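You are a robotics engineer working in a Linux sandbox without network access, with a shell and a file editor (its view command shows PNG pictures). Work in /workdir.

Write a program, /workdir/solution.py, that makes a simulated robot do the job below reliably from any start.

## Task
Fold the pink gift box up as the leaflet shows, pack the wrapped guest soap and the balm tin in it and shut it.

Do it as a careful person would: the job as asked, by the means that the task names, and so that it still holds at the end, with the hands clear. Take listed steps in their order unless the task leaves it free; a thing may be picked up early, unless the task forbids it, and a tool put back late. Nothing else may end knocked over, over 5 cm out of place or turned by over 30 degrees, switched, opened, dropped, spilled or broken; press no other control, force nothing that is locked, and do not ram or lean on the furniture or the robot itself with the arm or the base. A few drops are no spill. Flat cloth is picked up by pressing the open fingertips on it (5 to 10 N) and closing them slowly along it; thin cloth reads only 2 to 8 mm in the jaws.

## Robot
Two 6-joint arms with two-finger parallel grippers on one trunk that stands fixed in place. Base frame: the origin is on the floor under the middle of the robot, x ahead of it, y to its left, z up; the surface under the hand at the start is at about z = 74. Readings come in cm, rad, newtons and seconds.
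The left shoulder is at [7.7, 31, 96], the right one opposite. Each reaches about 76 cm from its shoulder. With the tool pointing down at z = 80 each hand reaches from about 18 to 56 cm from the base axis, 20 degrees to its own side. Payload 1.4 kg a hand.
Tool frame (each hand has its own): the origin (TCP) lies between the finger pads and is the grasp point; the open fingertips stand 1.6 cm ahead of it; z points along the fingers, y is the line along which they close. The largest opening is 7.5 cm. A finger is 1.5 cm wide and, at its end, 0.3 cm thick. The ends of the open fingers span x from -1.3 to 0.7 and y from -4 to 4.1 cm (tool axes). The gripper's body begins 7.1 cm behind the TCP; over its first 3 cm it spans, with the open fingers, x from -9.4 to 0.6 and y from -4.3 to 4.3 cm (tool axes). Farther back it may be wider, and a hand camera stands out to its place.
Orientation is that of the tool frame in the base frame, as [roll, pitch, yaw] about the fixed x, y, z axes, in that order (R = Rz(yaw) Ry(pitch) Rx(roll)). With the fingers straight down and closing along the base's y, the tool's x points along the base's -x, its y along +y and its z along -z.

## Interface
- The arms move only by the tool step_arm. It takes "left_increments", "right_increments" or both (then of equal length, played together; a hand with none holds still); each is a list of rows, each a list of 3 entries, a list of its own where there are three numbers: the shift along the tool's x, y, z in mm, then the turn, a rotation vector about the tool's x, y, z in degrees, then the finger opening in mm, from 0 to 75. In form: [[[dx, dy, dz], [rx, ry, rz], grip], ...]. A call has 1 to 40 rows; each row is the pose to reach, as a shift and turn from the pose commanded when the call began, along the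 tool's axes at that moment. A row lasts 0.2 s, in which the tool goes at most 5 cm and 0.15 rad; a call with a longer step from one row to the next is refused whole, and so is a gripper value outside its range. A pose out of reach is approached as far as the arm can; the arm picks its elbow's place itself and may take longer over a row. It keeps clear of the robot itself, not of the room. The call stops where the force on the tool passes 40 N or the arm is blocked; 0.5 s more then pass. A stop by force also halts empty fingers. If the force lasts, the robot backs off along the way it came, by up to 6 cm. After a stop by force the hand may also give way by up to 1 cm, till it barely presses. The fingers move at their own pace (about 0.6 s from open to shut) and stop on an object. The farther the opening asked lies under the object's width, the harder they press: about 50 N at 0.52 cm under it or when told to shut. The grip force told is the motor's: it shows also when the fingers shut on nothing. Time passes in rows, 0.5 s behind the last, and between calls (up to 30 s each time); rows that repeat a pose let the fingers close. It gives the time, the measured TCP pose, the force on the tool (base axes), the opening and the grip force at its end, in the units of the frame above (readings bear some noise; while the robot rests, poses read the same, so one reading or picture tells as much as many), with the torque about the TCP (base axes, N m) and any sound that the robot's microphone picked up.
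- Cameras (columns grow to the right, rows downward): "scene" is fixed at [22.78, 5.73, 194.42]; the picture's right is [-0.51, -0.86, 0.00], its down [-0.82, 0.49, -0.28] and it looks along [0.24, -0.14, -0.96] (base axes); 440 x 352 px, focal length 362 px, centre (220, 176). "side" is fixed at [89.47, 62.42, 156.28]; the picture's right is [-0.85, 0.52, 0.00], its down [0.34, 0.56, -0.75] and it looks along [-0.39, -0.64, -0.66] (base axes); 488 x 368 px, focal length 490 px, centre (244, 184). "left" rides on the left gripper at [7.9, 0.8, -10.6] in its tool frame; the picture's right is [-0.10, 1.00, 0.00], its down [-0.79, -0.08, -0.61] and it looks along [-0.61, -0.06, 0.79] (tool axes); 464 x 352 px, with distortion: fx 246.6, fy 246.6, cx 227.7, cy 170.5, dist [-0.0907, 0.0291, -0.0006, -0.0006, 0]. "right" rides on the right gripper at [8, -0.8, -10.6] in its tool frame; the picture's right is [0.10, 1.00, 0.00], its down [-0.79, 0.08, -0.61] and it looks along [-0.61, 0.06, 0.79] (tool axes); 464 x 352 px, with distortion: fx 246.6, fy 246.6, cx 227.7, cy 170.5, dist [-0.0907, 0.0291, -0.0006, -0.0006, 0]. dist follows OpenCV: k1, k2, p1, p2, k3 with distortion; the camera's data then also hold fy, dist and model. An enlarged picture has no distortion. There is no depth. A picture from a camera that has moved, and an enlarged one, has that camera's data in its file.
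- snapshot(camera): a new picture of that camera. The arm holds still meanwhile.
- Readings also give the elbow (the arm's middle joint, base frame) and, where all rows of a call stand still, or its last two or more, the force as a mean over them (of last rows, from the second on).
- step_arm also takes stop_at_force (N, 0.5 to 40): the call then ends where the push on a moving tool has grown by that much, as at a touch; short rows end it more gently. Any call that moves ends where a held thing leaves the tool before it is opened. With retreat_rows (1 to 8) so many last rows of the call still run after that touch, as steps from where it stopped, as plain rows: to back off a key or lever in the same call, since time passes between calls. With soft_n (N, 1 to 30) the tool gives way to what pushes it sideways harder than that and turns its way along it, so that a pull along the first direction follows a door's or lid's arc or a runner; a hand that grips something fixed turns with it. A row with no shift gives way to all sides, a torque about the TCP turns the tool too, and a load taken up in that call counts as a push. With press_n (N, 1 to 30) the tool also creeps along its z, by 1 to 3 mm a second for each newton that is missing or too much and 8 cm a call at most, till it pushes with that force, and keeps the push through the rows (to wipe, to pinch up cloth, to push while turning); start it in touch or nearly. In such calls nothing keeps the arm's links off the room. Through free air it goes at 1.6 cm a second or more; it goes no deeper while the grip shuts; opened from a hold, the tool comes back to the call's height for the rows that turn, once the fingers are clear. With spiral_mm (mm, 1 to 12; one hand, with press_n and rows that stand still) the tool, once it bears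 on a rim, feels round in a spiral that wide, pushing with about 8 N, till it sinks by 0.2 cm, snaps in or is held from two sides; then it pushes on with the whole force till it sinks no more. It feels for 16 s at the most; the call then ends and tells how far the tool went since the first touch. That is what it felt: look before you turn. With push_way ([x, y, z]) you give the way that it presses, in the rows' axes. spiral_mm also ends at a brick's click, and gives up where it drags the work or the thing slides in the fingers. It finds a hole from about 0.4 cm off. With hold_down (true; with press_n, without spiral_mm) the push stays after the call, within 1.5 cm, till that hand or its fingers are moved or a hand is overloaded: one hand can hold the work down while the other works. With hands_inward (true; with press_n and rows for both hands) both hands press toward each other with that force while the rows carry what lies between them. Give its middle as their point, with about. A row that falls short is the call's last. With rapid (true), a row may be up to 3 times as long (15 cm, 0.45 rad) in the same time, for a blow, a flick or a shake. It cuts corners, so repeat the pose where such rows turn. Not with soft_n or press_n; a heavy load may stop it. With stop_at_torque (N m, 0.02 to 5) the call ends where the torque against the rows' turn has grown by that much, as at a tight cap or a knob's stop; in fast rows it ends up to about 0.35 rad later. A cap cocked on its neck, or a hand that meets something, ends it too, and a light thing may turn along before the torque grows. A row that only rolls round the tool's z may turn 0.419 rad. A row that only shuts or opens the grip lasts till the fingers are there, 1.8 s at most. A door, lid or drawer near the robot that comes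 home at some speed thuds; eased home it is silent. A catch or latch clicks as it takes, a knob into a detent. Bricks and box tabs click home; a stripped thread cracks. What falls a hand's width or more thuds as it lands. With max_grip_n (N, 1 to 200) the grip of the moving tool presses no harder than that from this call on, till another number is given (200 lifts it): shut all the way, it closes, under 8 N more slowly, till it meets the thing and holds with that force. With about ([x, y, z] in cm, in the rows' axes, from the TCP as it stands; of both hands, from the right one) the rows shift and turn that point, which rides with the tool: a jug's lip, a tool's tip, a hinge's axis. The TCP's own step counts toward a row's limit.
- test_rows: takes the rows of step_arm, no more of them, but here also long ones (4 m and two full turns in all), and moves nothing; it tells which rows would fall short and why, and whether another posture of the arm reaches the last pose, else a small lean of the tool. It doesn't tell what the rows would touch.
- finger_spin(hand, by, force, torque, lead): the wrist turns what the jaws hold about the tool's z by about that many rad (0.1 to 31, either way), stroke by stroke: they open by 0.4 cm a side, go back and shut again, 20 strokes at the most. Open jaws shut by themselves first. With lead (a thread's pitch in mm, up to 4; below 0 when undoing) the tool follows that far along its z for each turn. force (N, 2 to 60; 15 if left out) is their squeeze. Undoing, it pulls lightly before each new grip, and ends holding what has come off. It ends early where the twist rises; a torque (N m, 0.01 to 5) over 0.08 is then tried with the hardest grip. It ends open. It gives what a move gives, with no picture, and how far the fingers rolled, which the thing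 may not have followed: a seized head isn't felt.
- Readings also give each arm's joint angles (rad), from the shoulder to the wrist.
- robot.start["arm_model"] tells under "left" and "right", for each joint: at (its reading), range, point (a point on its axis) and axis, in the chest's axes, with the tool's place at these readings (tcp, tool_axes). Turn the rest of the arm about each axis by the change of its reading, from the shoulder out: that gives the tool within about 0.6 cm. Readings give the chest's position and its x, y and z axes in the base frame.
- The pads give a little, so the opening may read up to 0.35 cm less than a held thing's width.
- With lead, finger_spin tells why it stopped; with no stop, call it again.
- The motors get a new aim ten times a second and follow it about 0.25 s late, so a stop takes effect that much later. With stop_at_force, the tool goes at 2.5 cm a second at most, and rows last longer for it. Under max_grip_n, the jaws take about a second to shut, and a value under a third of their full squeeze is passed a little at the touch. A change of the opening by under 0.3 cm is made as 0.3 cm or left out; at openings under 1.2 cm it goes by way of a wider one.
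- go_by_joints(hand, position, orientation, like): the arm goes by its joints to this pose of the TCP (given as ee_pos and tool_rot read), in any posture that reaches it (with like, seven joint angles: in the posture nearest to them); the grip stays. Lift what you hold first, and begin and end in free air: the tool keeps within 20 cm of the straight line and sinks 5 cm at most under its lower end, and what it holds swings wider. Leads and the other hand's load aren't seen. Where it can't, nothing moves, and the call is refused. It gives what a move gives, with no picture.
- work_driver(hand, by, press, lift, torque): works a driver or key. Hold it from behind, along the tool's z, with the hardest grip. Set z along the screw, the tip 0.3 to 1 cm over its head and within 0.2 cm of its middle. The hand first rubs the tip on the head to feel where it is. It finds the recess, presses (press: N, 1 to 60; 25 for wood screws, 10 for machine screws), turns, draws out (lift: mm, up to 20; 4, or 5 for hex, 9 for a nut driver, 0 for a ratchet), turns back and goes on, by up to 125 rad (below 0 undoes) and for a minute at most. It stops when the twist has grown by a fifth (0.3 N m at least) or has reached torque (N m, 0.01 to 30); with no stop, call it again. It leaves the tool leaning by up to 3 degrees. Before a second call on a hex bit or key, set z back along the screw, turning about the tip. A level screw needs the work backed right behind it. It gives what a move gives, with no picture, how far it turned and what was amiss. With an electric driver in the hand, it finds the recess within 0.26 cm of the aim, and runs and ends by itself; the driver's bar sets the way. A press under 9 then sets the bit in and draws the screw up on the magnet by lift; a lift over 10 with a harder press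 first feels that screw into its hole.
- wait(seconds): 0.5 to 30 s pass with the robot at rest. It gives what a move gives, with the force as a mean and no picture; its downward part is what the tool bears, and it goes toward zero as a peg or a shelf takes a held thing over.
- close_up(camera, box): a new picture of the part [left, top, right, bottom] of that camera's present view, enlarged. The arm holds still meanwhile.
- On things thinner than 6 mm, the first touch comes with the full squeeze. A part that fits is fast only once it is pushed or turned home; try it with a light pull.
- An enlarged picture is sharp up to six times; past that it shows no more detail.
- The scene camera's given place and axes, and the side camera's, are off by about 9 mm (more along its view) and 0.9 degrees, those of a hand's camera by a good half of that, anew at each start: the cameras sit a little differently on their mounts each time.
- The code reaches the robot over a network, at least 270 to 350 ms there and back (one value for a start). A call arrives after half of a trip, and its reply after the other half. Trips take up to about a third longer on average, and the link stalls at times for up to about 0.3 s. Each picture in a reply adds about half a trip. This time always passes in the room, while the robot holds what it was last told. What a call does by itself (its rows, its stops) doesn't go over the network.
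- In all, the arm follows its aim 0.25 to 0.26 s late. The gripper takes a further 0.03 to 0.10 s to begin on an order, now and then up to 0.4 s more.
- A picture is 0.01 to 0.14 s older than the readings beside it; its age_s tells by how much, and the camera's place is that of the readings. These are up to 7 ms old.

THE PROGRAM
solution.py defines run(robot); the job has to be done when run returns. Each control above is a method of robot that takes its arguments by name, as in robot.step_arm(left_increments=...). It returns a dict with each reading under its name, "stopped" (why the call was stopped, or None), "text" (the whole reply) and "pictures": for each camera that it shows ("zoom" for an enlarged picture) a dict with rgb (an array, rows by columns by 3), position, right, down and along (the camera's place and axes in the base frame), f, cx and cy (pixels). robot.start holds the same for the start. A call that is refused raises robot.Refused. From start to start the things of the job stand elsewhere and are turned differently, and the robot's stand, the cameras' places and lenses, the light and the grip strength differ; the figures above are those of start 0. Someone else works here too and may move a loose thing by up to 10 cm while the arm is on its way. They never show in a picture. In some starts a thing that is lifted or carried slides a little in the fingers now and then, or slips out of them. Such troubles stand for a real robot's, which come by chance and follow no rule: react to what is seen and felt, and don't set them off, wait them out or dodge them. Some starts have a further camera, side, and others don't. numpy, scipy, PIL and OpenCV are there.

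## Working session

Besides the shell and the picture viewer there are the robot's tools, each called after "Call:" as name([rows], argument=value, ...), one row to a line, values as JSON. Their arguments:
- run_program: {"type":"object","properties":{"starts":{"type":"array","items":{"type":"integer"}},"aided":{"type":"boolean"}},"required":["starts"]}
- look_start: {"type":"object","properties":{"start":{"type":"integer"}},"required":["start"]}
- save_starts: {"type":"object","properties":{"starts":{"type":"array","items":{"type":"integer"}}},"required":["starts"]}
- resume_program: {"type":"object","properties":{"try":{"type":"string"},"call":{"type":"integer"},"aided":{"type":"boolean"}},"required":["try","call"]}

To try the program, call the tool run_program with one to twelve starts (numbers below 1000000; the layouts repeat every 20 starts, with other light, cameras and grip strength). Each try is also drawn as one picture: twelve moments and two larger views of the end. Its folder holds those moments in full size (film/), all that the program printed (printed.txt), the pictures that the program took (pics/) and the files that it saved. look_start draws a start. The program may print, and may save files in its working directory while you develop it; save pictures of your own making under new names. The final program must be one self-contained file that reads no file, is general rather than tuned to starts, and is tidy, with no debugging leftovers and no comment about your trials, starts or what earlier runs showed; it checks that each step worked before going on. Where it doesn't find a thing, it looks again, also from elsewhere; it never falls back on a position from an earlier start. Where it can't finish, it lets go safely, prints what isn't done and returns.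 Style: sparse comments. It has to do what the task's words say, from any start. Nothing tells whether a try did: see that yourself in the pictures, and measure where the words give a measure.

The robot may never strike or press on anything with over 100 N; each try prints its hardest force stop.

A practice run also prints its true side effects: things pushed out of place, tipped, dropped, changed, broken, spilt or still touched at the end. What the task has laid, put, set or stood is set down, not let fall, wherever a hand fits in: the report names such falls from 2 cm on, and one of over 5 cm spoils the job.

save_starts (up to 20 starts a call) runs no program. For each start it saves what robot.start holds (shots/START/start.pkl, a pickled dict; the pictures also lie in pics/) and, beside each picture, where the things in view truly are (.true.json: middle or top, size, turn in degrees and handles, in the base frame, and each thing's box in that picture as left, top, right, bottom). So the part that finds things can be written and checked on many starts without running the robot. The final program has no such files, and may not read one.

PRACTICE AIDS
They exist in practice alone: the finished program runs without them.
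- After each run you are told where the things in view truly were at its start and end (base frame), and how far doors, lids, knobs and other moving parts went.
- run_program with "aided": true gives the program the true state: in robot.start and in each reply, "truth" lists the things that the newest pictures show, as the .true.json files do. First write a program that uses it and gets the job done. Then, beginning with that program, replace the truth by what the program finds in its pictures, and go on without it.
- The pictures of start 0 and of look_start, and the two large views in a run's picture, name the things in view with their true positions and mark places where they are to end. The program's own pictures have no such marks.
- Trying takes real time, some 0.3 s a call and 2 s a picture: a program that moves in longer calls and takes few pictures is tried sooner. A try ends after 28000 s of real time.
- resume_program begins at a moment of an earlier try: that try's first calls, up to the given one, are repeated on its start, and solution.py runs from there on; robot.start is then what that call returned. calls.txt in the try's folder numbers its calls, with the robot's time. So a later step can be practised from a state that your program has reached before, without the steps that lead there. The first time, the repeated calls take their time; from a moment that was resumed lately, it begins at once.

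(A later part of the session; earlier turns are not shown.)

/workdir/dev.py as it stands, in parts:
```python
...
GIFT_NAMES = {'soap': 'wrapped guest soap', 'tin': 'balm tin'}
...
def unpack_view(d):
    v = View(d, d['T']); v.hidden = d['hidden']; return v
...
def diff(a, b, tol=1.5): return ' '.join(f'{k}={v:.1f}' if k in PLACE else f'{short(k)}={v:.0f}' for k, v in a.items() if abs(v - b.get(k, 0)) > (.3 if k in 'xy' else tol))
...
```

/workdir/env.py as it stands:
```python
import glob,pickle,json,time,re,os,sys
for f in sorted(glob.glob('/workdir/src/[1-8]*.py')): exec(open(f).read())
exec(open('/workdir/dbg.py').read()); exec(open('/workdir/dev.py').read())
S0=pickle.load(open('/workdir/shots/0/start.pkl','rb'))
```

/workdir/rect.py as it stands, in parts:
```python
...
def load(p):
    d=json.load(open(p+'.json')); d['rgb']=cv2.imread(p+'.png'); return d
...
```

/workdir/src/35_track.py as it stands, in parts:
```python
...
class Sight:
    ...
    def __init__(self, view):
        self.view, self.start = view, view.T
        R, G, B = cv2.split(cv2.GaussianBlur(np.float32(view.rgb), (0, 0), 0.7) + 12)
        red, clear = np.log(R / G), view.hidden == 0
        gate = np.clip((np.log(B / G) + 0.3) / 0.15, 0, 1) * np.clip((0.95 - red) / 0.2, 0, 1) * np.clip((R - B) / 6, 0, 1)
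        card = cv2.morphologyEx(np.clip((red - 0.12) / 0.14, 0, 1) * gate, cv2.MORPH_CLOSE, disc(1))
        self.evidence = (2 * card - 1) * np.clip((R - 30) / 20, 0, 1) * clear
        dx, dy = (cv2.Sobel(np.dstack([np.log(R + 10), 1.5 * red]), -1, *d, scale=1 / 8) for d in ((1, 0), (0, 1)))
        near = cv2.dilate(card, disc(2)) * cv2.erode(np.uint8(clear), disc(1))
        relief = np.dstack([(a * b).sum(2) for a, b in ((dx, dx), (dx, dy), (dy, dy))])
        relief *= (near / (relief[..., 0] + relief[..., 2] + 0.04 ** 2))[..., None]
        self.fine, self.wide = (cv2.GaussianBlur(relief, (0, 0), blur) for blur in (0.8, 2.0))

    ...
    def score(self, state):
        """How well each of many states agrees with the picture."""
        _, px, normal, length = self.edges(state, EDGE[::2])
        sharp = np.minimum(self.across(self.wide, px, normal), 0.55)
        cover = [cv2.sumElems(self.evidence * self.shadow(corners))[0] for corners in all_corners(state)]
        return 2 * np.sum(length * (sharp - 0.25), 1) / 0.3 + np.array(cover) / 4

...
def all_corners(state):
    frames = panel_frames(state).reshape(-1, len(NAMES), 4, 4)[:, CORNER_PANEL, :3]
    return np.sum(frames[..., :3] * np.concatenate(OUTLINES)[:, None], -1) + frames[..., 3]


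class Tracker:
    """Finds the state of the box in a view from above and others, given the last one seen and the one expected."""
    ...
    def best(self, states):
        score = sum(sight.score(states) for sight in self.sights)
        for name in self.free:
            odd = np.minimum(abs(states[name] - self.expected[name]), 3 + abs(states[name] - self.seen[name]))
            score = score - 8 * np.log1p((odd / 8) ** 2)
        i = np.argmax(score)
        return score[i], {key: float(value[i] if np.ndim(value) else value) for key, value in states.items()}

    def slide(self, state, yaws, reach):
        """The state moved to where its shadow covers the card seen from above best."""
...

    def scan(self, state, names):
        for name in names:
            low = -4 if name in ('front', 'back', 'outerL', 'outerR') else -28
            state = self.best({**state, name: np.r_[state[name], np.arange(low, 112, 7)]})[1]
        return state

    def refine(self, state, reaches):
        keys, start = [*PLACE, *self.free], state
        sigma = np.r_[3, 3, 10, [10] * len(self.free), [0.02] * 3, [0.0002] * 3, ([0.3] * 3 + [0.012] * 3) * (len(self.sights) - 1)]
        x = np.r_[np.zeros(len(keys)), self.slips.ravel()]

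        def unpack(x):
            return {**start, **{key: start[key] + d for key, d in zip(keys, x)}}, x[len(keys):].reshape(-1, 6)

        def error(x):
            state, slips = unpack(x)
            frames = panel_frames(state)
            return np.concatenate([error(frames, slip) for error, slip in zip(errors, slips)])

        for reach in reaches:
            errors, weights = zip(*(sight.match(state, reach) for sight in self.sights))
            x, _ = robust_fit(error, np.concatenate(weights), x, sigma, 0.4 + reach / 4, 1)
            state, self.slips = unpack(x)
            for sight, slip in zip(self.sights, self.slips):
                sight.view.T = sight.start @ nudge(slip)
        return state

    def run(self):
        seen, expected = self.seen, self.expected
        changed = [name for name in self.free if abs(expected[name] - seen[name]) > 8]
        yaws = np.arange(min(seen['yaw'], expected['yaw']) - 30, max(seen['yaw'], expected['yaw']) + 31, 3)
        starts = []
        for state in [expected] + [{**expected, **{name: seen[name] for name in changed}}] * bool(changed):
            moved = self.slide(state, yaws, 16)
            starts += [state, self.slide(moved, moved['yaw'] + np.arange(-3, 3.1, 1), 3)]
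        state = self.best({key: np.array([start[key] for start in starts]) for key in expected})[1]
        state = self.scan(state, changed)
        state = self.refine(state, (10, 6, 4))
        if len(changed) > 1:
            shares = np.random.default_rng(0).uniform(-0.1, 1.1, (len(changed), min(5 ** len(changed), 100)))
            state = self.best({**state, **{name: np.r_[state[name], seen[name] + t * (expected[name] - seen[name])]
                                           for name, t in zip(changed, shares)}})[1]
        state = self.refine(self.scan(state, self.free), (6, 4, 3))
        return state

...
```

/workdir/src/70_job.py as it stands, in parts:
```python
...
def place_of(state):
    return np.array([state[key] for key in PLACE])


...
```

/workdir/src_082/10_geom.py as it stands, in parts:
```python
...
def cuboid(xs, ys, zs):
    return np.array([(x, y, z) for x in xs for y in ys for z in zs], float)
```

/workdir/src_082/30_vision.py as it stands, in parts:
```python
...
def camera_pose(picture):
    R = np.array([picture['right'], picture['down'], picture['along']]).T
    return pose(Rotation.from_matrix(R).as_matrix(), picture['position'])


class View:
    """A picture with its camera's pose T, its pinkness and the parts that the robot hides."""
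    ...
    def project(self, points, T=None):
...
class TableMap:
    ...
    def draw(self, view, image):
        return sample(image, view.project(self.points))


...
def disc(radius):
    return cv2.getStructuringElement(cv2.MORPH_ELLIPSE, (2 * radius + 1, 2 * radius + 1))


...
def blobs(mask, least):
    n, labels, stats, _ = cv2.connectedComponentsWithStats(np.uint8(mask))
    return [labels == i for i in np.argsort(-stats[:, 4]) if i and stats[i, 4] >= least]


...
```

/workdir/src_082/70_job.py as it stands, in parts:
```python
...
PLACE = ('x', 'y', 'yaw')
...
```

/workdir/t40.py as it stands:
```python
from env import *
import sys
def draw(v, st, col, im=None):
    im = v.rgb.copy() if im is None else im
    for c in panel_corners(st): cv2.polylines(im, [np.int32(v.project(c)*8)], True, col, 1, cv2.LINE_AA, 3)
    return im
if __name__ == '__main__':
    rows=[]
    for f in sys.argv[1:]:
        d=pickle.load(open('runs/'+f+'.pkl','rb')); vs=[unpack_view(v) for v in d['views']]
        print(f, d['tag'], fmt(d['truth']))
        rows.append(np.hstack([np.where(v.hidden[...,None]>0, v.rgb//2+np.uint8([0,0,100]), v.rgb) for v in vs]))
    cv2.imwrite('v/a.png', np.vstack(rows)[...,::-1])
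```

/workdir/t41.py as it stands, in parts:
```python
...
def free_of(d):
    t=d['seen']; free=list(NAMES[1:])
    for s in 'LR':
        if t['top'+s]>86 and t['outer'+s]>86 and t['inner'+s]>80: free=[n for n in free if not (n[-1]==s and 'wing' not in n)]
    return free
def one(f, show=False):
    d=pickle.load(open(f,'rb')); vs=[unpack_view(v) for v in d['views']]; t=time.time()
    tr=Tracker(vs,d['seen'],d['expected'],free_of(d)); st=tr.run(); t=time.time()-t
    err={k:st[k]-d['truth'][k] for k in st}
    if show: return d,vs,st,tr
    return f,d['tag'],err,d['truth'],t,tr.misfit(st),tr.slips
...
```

```bash
cd /workdir && export OMP_NUM_THREADS=1 OPENBLAS_NUM_THREADS=1; python t41.py '*/obs*' 2>&1 | tail -44
```

```text
073_0/0507 roll_side innerL m0.00 tL-43(56) iL+48(40)
073_17/0153 raise_wall back m0.00 front-4(0)
073_6/0419 roll_side innerL m0.00 oL-18(48) tL+99(1) iL+84(1)
073_6/0473 roll_side innerL m0.05 front-15(84) back-40(35) lid-17(1) tuck+79(0) beL+18(87) iL-19(20) feR-112(102) beR-29(80) oR+86(-0) tR+14(-0) x+1.7 y-1.7 yaw+7.7
073_6/0489 roll_side innerL m0.10 back-40(33) lid-5(1) tuck+16(0) feL-40(84) feR-103(102) wR-16(1) x+1.4 y-0.6 yaw+4.9
073_6/0528 roll_side innerL m0.10 front+21(84) back-34(35) oL+25(48) tL-30(1) x-0.9
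073_8/0487 roll_side innerL m0.01 oL-22(30) tL-36(8) iL+73(11)
073_8/0619 roll_side innerL m0.14 front-27(84) back+23(85) lid+38(4) feL+17(88) wL+104(1) oL+55(50) tL-66(37) iL+34(56) wR-22(-0) oR+36(1) tR+42(1) x+10.5 y+3.6 yaw-19.9
077_0/0471 roll_side innerL m0.01 tL-18(41) iL+20(69)
077_0/0513 roll_side innerL m0.02 tL+16(5) iL-11(81)
079_0/0470 roll_side innerL m0.01 tL-21(37) iL+23(69)
080_0/0470 roll_side innerL m0.01 tL-36(58) iL+36(52)
080_0/0547 roll_side innerL m0.02 tL+23(70) iL-14(105)
080_0/0563 lock_side topL m0.02 tL+12(71)
080_0/0578 lock_side topL m0.02 tL+11(72)
080_0/0593 lock_side topL m0.02 tL+11(73)
081_0/0472 roll_side innerL m0.01 tL+16(80) iL-11(100)
081_0/0596 pack tin m0.07 feR+14(90)
081_0/0620 pack soap m0.12 feR+11(90)
081_0/0695 lower_lid lid m0.03 y+0.4
081_0/0725 crease_tuck tuck m0.02 wR+15(90) iR-35(98)
081_0/0755 tuck_in tuck m0.05 wR-13(90)
082_1/0201 raise_wall front m0.00 tuck+11(1)
082_1/0579 roll_side innerL m0.01 tL+13(80) iL-15(99)
082_1/0907 tuck_in tuck m0.04 lid+5(70) tuck-13(101)
082_1/0923 press_lid lid m0.05 wL-12(90)
082_3/0599 roll_side innerL m0.01 tL+14(79) iL-16(100)
082_3/0702 roll_side innerR m0.05 front-7(91) back-5(88) lid+65(-18) wL-12(-0) wR-27(-1) oR-63(58) tR+73(18) iR+73(17) x+1.9 y+1.8 yaw+18.4
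082_3/0751 roll_side innerR m0.00 tL+10(81) tR+13(82) iR-12(98)
082_3/0852 fold_wing wingL m0.30 front+6(91) back+5(91) lid-11(-3) yaw+1.3
082_3/0953 lower_lid lid m0.04 iL+11(88)
082_3/1016 tuck_in tuck m0.06 wL+15(89) wR-12(89)
082_5/0549 roll_side innerL m0.00 tL+81(16) iL+82(1)
082_5/0610 roll_side innerL m0.00 tL+69(36) iL-71(72)
082_5/0651 roll_side innerL m0.00 tL-15(36) iL+16(72)
35 of 219 time 0.7 misfit [0.01 0.04 0.3 ]
p80 front=1.99 back=1.54 lid=2.31 tuck=1.58 feL=3.21 beL=3.12 wL=1.40 oL=3.00 tL=2.63 iL=2.35 feR=1.91 beR=1.99 wR=1.83 oR=2.10 tR=1.86 iR=1.99 x=0.08 y=0.13 yaw=0.27
```

```bash
cd /workdir && cat > t42.py <<'EOF'
from t41 import *
rows=[]
for f in sys.argv[1:]:
    a,b=f.split('/'); a=a.replace('_','_start'); d,vs,st,tr=one(f'runs/{a}/obs_{b}.pkl',True)
    sc=lambda s:[round(float(x.score(s)[0])) for x in tr.sights]
    print(f,d['tag'],'\n est',diff(st,{},5),sc(st),'\n tru',diff(d['truth'],{},5),sc(d['truth']))
    rows.append(np.hstack([draw(v,st,(0,255,0)) for v in vs]))
cv2.imwrite('v/a.png', np.vstack(rows)[...,::-1])
EOF
python t42.py 073_6/0419 082_5/0549 082_3/0852 082_3/0702
```

```text
073_6/0419 roll_side innerL 
 est front=87 back=84 feL=85 beL=87 oL=30 tL=101 iL=86 feR=104 beR=79 x=40.8 y=-21.3 yaw=17.2 [4942, 3942, 6205] 
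 tru front=85 back=84 feL=85 beL=84 oL=48 feR=103 beR=81 x=40.8 y=-21.4 yaw=17.3 [4948, 4026, 6513]
082_5/0549 roll_side innerL 
 est front=87 back=79 lid=6 feL=90 beL=94 oL=47 tL=97 iL=84 feR=89 beR=90 x=38.5 y=-26.1 yaw=11.0 [4562, 3022, 6845] 
 tru front=86 back=80 feL=88 beL=91 oL=49 tL=16 feR=87 beR=90 x=38.5 y=-26.3 yaw=11.0 [4469, 2956, 7188]
082_3/0852 fold_wing wingL 
 est front=97 back=96 lid=-14 feL=91 beL=88 wL=13 oL=90 tL=85 iL=101 feR=90 beR=90 wR=-5 oR=90 tR=89 iR=90 x=32.3 y=-7.1 yaw=22.5 [2218, 2654, 5446] 
 tru front=91 back=91 feL=90 beL=90 wL=16 oL=90 tL=81 iL=98 feR=90 beR=90 oR=90 tR=89 iR=90 x=32.6 y=-6.8 yaw=21.2 [2053, 2596, 5692]
082_3/0702 roll_side innerR 
 est front=84 back=83 lid=47 feL=88 beL=92 wL=-12 oL=92 tL=84 iL=99 feR=93 beR=90 wR=-28 oR=-5 tR=91 iR=91 x=41.6 y=-42.0 yaw=29.3 [2949, 829, -121] 
 tru front=91 back=88 lid=-18 feL=90 beL=90 oL=90 tL=81 iL=99 feR=87 beR=88 oR=58 tR=18 iR=17 x=39.7 y=-43.8 yaw=10.9 [3762, 1901, 489]
```

View /workdir/v/a.png

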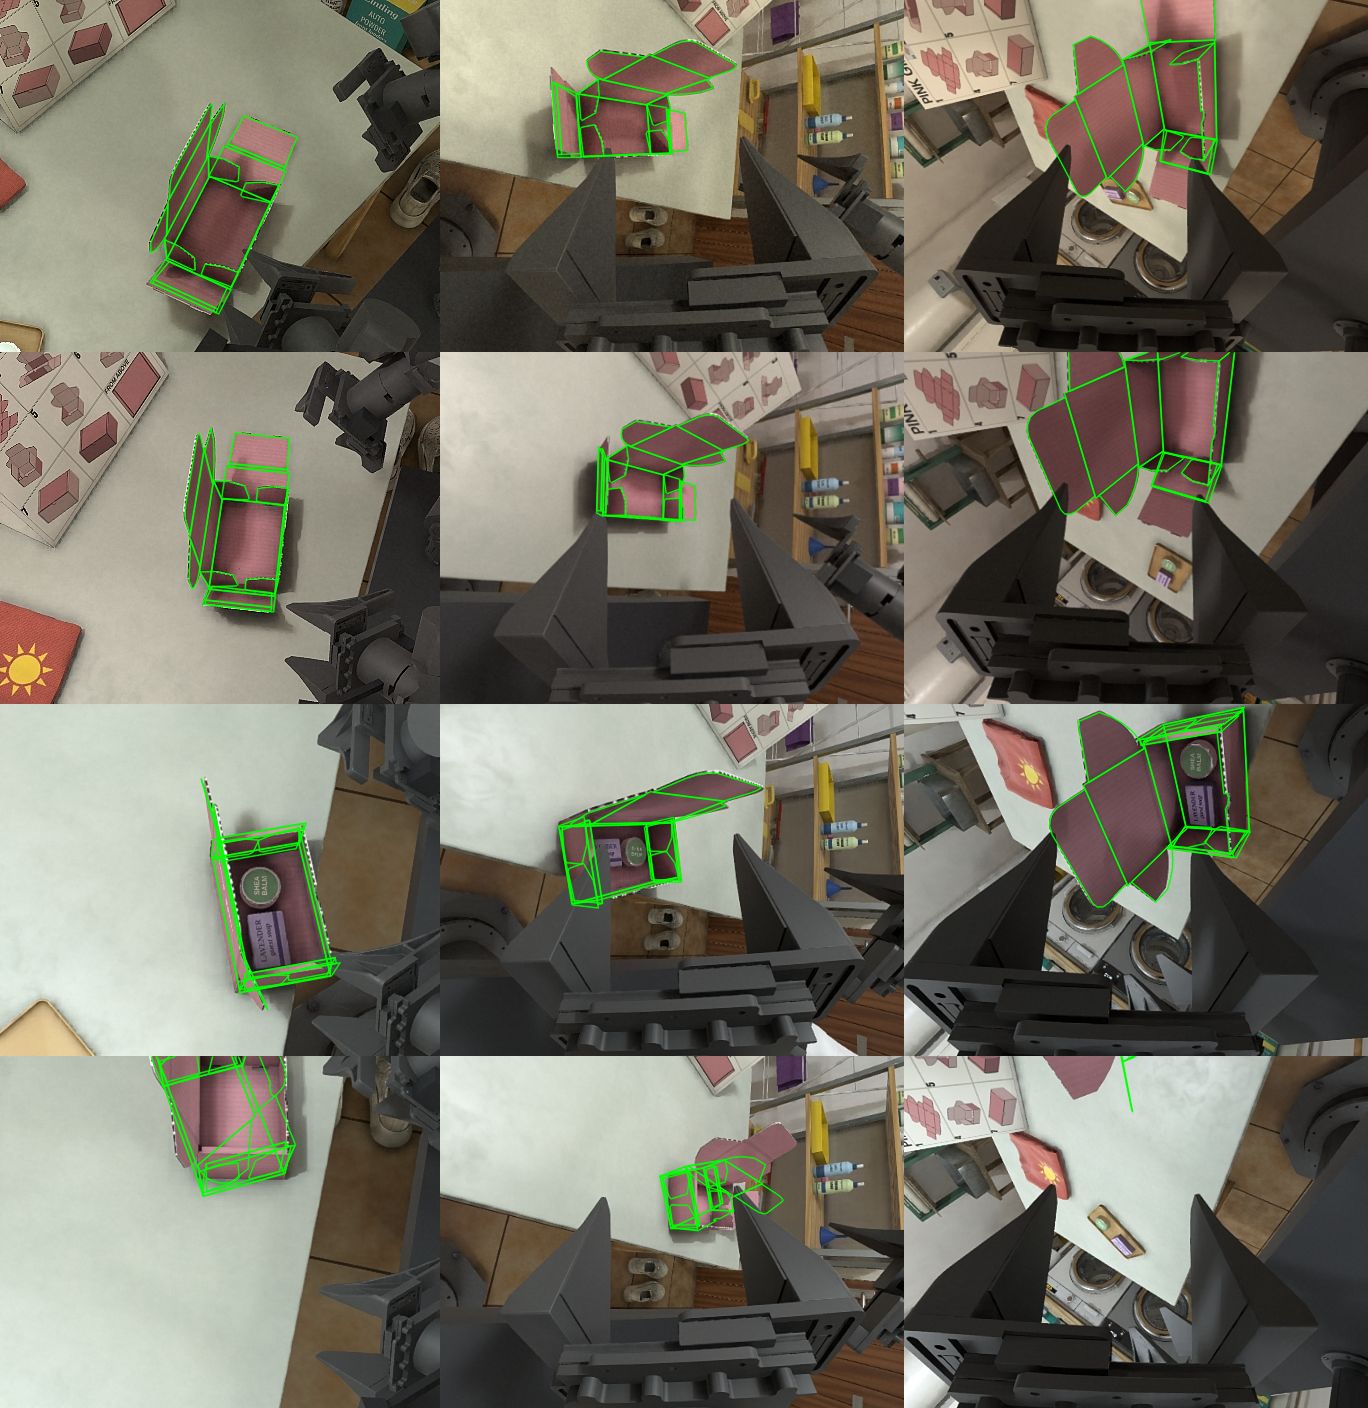

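```bash
cd /workdir && python - <<'EOF'
p='src/35_track.py'; s=open(p).read()
s=s.replace("""        self.evidence = (2 * card - 1) * np.clip((R - 30) / 20, 0, 1) * clear
""","""        outlines = cv2.findContours(np.uint8(card > 0.5), cv2.RETR_EXTERNAL, cv2.CHAIN_APPROX_SIMPLE)[0]
        enclosed = cv2.drawContours(np.zeros_like(card), outlines, -1, 1, -1)
        self.evidence = np.maximum(2 * card - 1, enclosed - 1) * np.clip((R - 30) / 20, 0, 1) * clear
""")
old=s[s.index("    def scan(self"):s.index("    def refine(")]
new='''    def scan(self, state, names):
        for name in names:
            low = -4 if name in ('front', 'back', 'outerL', 'outerR') else -28
            state = self.best({**state, name: np.r_[state[name], np.arange(low, 112, 7)]})[1]
        return state

    def scan_chains(self, state, changed):
        """Tries all shapes of a side that was rolled, and of the lid with its tuck."""
        first, second, _ = cuboid(range(0, 91, 10), range(0, 101, 10), (0,)).T
        for root, *rest in ('outerL', 'topL', 'innerL'), ('outerR', 'topR', 'innerR'), ('lid', 'tuck'):
            if set(rest) & set(changed):
                state = self.best({**state, root: np.r_[state[root], first], **{name: np.r_[state[name], second] for name in rest}})[1]
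        return state

'''
s=s.replace(old,new)
old=s[s.index("        state = self.scan(state, changed)\n"):]
new='''        state = self.refine(self.scan(self.scan_chains(state, changed), changed), (10, 6, 4))
        return self.refine(self.scan(self.scan_chains(state, changed), self.free), (6, 4, 3))

    def misfit(self, state):
        """How much of the card seen from above is at odds with the state, as a share of all."""
        sight = self.sights[0]
        shadow, card = sight.shadow(all_corners(state)[0]), sight.evidence > 0.5
        card &= np.any([blob for blob in blobs(cv2.erode(np.uint8(card), disc(2)), 200) if shadow[blob].any()] + [shadow], 0)
        odd = (sight.evidence < -0.5) & (cv2.erode(shadow, disc(2)) > 0) | card & (cv2.dilate(shadow, disc(3)) == 0)
        return (odd.sum() + 100) / (card.sum() + 100)


'''
s=s.replace(old,new); open(p,'w').write(s)
p='t41.py'; s=open(p).read()
s=s.replace("if not (n[-1]==s and 'wing' not in n)]","if not (n[-1]==s and 'wing' not in n) and n not in ('front','back')]")
s=s.replace("    if show:","    for s in 'LR': err['top'+s]+=err['inner'+s]; err['inner'+s]=0\n    if show:")
open(p,'w').write(s)
EOF
export OMP_NUM_THREADS=1 OPENBLAS_NUM_THREADS=1; python t41.py '*/obs*' 2>&1 | tail -44
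```

```text
073_17/0153 raise_wall back m0.00 front-4(0)
073_6/0473 roll_side innerL m0.11 front-15(84) back-40(35) lid-17(1) tuck+79(0) beL+18(87) tL-17(0) feR-112(102) beR-29(80) oR+86(-0) tR+14(-0) x+1.7 y-1.7 yaw+7.7
073_6/0489 roll_side innerL m0.12 back-40(33) lid-5(1) tuck+16(0) feL-40(84) feR-103(102) wR-16(1) x+1.4 y-0.6 yaw+4.9
073_6/0528 roll_side innerL m0.11 front+21(84) back-34(35) oL+32(48) tL-52(1) tR+12(-0) x-0.9
073_8/0619 roll_side innerL m0.40 front-30(84) back+22(85) lid+39(4) tuck+77(1) wL+104(1) oL+47(50) tL-51(37) wR-22(-0) oR+37(1) tR+41(1) x+10.8 y+3.6 yaw-21.2
080_0/0578 lock_side topL m0.02 tL+10(72)
080_0/0593 lock_side topL m0.02 tL+11(73)
081_0/0596 pack tin m0.01 feR+14(90)
081_0/0620 pack soap m0.01 feR+11(90)
081_0/0695 lower_lid lid m0.01 y+0.4
081_0/0725 crease_tuck tuck m0.01 wR+15(90) tR-32(81)
081_0/0755 tuck_in tuck m0.02 wR-13(90)
082_1/0201 raise_wall front m0.00 tuck+11(1)
082_1/0923 press_lid lid m0.01 wL-12(90)
082_3/0702 roll_side innerR m0.06 front-7(91) back-5(88) lid+65(-18) wL-12(-0) wR-27(-1) oR-63(58) tR+146(18) x+1.9 y+1.8 yaw+18.4
082_3/0852 fold_wing wingL m0.32 lid-7(-3) x-1.4 y-0.7
082_3/0953 lower_lid lid m0.01 feL+14(90)
082_3/1016 tuck_in tuck m0.01 wL-11(89) wR-12(89)
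18 of 219 time 0.7 misfit [0.01 0.02 0.4 ]
p80 front=1.89 back=1.59 lid=2.35 tuck=1.58 feL=3.23 beL=3.10 wL=1.38 oL=2.97 tL=4.42 iL=0.00 feR=2.02 beR=1.94 wR=1.87 oR=2.10 tR=3.61 iR=0.00 x=0.07 y=0.13 yaw=0.28
```

```bash
cd /workdir && python t42.py 073_6/0473 073_8/0619 082_3/0852 && python - <<'EOF'
import sys; sys.argv=['x']
from t41 import *
d,vs,st,tr=one('runs/082_start3/obs_0852.pkl',True)
im=cv2.imread('v/a.png')
ev=np.hstack([np.uint8(127+127*s.evidence) for s in tr.sights])
cv2.imwrite('v/a.png',np.vstack([im,np.dstack([ev]*3)]))
print(vs[0].rgb[[200,250,280],[250,300,290]], np.median(vs[0].rgb[:100,:100],(0,1)))
EOF
```

```text
073_6/0473 roll_side innerL 
 est front=69 back=-5 lid=-16 tuck=79 feL=77 beL=105 oL=50 feR=-10 beR=51 wR=-7 oR=86 tR=14 x=38.8 y=3.6 yaw=-34.7 [5035, 4010, 1761] 
 tru front=84 back=35 feL=84 beL=87 oL=41 iL=20 feR=102 beR=80 x=37.1 y=5.4 yaw=-42.4 [4712, 3417, 995]
073_8/0619 roll_side innerL 
 est front=54 back=107 lid=43 tuck=78 feL=91 beL=90 wL=105 oL=98 tL=-28 iL=70 feR=102 beR=83 wR=-22 oR=38 tR=42 x=37.9 y=-14.2 yaw=-28.0 [1845, 1901, 996] 
 tru front=84 back=85 feL=88 beL=84 oL=50 tL=37 iL=56 feR=103 beR=81 x=27.1 y=-17.8 yaw=-6.8 [-1479, -1398, -2211]
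082_3/0852 fold_wing wingL 
 est front=90 back=89 lid=-10 tuck=8 feL=85 beL=86 wL=12 oL=91 tL=85 iL=101 feR=90 beR=90 wR=-7 oR=90 tR=89 iR=90 x=31.2 y=-7.5 yaw=22.3 [1966, 2094, 5125] 
 tru front=91 back=91 feL=90 beL=90 wL=16 oL=90 tL=81 iL=98 feR=90 beR=90 oR=90 tR=89 iR=90 x=32.6 y=-6.8 yaw=21.2 [2863, 2531, 5833]
[[94 70 70]
 [74 49 52]
 [66 52 48]] [208. 218. 204.]
```

View /workdir/v/a.png

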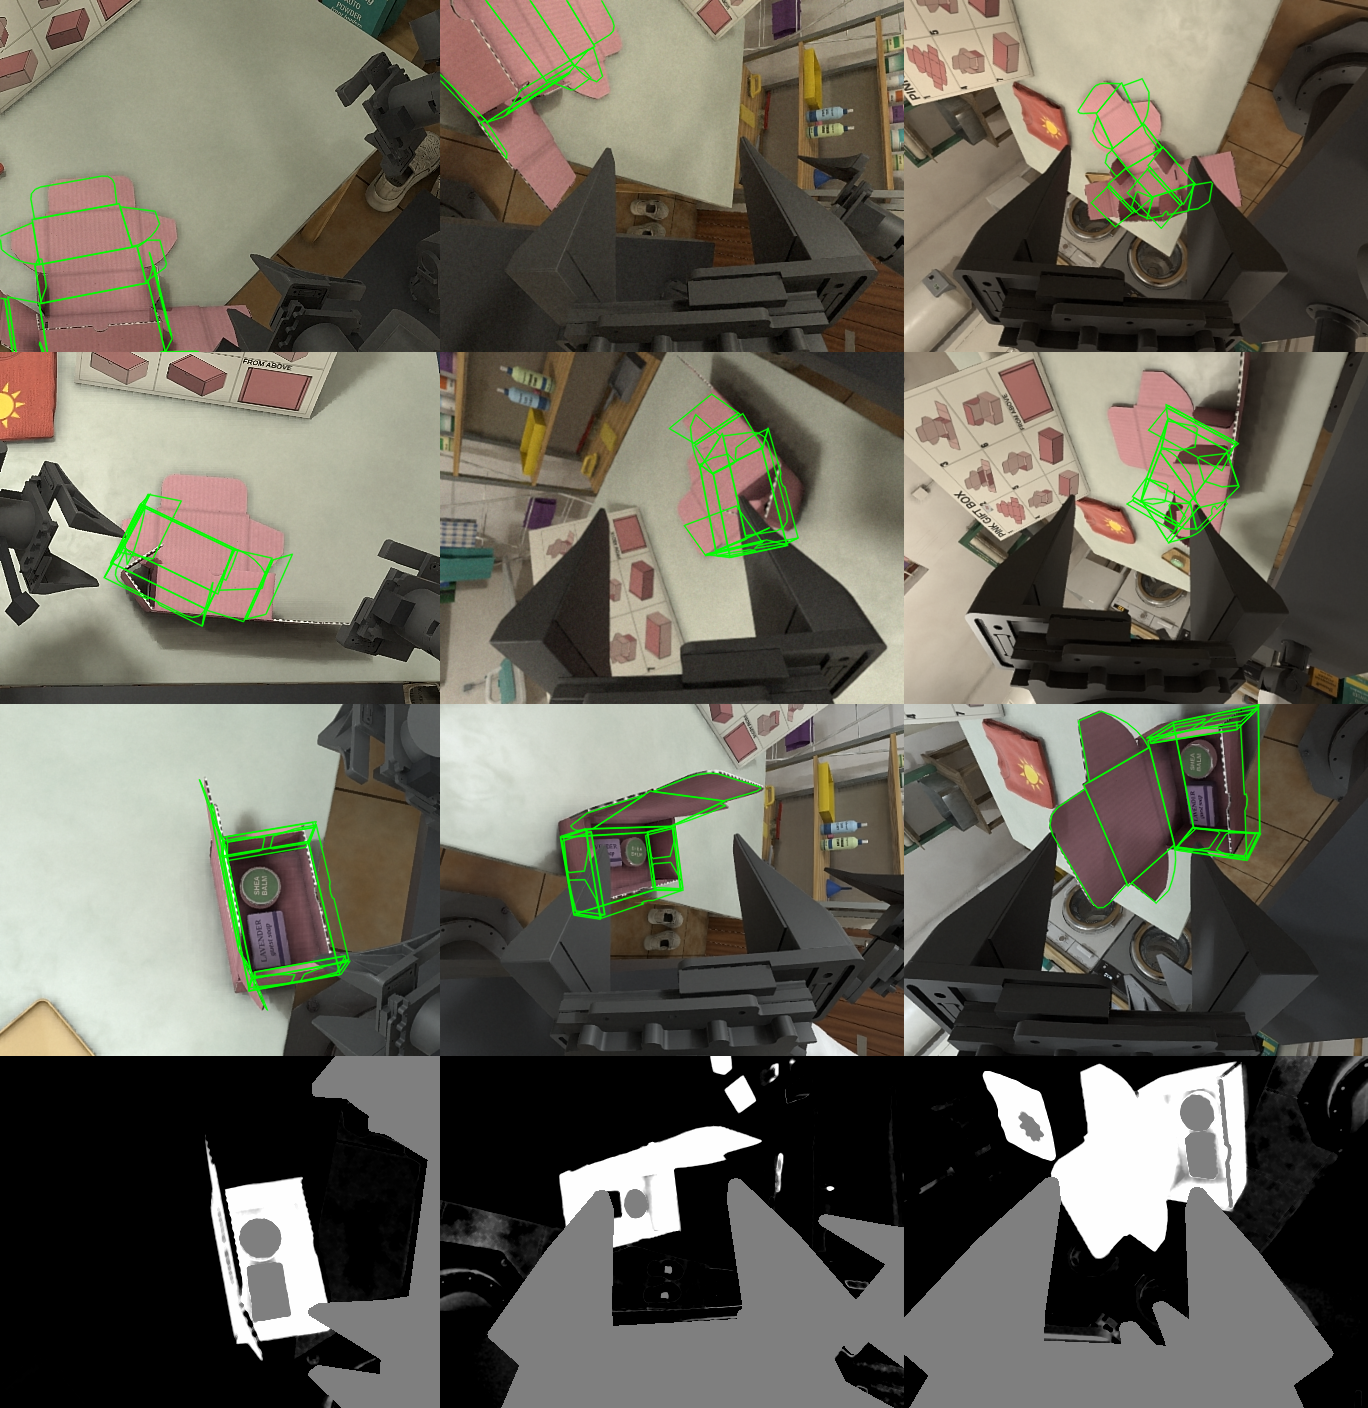

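```bash
cd /workdir && python - <<'EOF'
p='src/35_track.py'; s=open(p).read()
old=s[s.index("    def run(self):"):s.index("    def misfit(")]
new='''    def scan_place(self, state, size):
        steps = np.r_[cuboid(range(-2, 3), range(-2, 3), (0,)), cuboid(range(-1, 2), range(-1, 2), (-4, 4))] * size
        return self.best({**state, **{key: state[key] + d for key, d in zip(PLACE, steps.T)}})[1]

    def run(self):
        seen, expected = self.seen, self.expected
        changed = [name for name in self.free if abs(expected[name] - seen[name]) > 8]
        yaws = np.arange(min(seen['yaw'], expected['yaw']) - 36, max(seen['yaw'], expected['yaw']) + 37, 3)
        starts = []
        for state in [expected] + [{**expected, **{name: seen[name] for name in changed}}] * bool(changed):
            moved = self.slide(state, yaws, 25)
            starts += [state, self.slide(moved, moved['yaw'] + np.arange(-3, 3.1, 1), 3)]
        state = self.best({key: np.array([start[key] for start in starts]) for key in expected})[1]
        for size, reaches in (0.9, (7, 4)), (0.5, (4, 3)):
            state = self.scan(self.scan_chains(self.scan_place(state, size), changed), self.free)
            state = self.refine(self.scan_place(state, size / 2), reaches)
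        return state

'''
s=s.replace(old,new); open(p,'w').write(s)
EOF
export OMP_NUM_THREADS=1 OPENBLAS_NUM_THREADS=1; python t41.py '*/obs*' 2>&1 | tail -44 | cut -c1-130
cat > t43.py <<'EOF'
from t41 import *
def one(f):
    d=pickle.load(open(f,'rb')); vs=[unpack_view(v) for v in d['views']]; t=time.time(); out=[]
    rng=np.random.default_rng(int(f[-8:-4]))
    for off in (np.zeros(3), rng.normal(size=3)*(4,4,8)):
        vs=[unpack_view(v) for v in d['views']]
        s0={**d['seen'],**dict(zip(PLACE,place_of(d['seen'])+off))}
        tr=Tracker(vs[:NV],s0,s0,[]); st=tr.run(); out.append(place_of(st)-place_of(d['truth']))
    return f,d['tag'],out,place_of(d['truth'])-place_of(d['seen']),time.time()-t,tr.misfit(st)
NV=int(sys.argv[1])
from multiprocessing import Pool
res=Pool(2).map(one,sorted(glob.glob('runs/*/con_*.pkl')))
for f,tag,(a,b),mv,t,m in res:
    if (abs(a)>(.35,.35,1.3)).any() or (abs(b)>(.6,.6,3)).any(): print(f[5:-4],tag,a,b,mv,'%.2f'%m)
print(np.percentile(abs(np.array([r[2][0] for r in res])),[50,90],axis=0),np.mean([r[4] for r in res])/2)
EOF
python t43.py 1; python t43.py 3
```

```text
073_17/0153 raise_wall back m0.00 front-5(0)
073_6/0473 roll_side innerL m0.10 front-8(84) back-36(35) lid-23(1) tuck+75(0) wL-10(-1) tL-21(0) feR-17(102) wR-10(1) x+1.8 y-1.6
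073_6/0489 roll_side innerL m0.13 front-6(84) back-39(33) wL-18(-1) oL+26(41) tL-11(0) feR-98(102) oR+17(-0) x+2.1 y-0.6
073_6/0528 roll_side innerL m0.07 back-40(35) tuck+69(0) oL+23(48) tL-25(1) feR-100(102) x+1.5
073_8/0619 roll_side innerL m0.28 front-27(84) back+24(85) lid+35(4) beL+21(84) wL+103(1) oL+60(50) tL-38(37) feR-87(103) wR+20(-0
080_0/0593 lock_side topL m0.02 tL+11(73)
081_0/0570 roll_side innerR m0.01 feR+11(90)
081_0/0695 lower_lid lid m0.01 y+0.3
081_0/0725 crease_tuck tuck m0.01 wR+12(90) tR-32(81)
081_0/0755 tuck_in tuck m0.02 wL-11(91) wR-13(90)
082_1/0923 press_lid lid m0.01 wL-12(90)
082_3/0702 roll_side innerR m0.01 oR+33(58) tR+145(18)
082_3/0852 fold_wing wingL m0.10 yaw+1.8
082_3/0953 lower_lid lid m0.01 tL-14(91)
082_3/1016 tuck_in tuck m0.01 wL+17(89) wR-12(89)
15 of 219 time 1.3 misfit [0.01 0.02 0.29]
p80 front=1.88 back=1.62 lid=2.24 tuck=1.52 feL=3.20 beL=3.06 wL=1.35 oL=3.06 tL=4.69 iL=0.00 feR=2.14 beR=1.87 wR=1.83 oR=2.16 tR
[[0.06 0.06 0.19]
 [0.16 0.17 0.48]] 0.13262505858552223
082_start3/con_0474 fold_ear back earR [ 0.91 -0.   -2.38] [ 0.94  0.06 -2.57] [-0.18  1.5   1.32] 0.22
[[0.04 0.07 0.16]
 [0.13 0.19 0.42]] 0.36006903180889055
```

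```bash
cd /workdir && ls runs/*/gift_*.pkl shots | tr '\n' ' ' && python - <<'EOF'
from env import *
fs=sorted(glob.glob('runs/*/gift_*.pkl')); ims=[]
for f in fs[:2]+fs[4:6]+fs[8:10]:
    d=pickle.load(open(f,'rb'))
    ims+=[cv2.resize(v['rgb'],(440,340)) for v in d['views']]
rows=[np.hstack(ims[i:i+3]) for i in range(0,9,3)]
# start shots crops
cr=[]
for s in sorted(os.listdir('shots'),key=int)[:20]:
    st=pickle.load(open(f'shots/{s}/start.pkl','rb')); p=st['pictures']['scene']; v=View(p,camera_pose(p))
    tj=json.load(open(glob.glob(f'shots/{s}/pics/*scene*.true.json')[0])); tj=tj if isinstance(tj,list) else tj.get('things',tj)
    c=[t['centre'] for t in tj if t['name'] in GIFT_NAMES.values()]
    if not c: c=[[40,20,75]]
    u,w=v.project(np.mean(c,0)); cr.append(cv2.resize(cv2.getRectSubPix(v.rgb,(66,66),(u,w)),(132,132),interpolation=cv2.INTER_CUBIC))
rows+=[np.hstack(cr[:10]),np.hstack(cr[10:20])]
cv2.imwrite('v/a.png',np.vstack(rows)[...,::-1])
EOF
```

```text
runs/081_start0/gift_0574.pkl runs/081_start0/gift_0580.pkl runs/081_start0/gift_0599.pkl runs/081_start0/gift_0604.pkl runs/082_start1/gift_0686.pkl runs/082_start1/gift_0689.pkl runs/082_start1/gift_0708.pkl runs/082_start1/gift_0714.pkl runs/082_start3/gift_0767.pkl runs/082_start3/gift_0788.pkl runs/082_start3/gift_0807.pkl runs/082_start3/gift_0810.pkl  shots: 0 1 10 11 12 13 14 15 16 17 18 19 2 3 4 5 6 7 8 9 
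```

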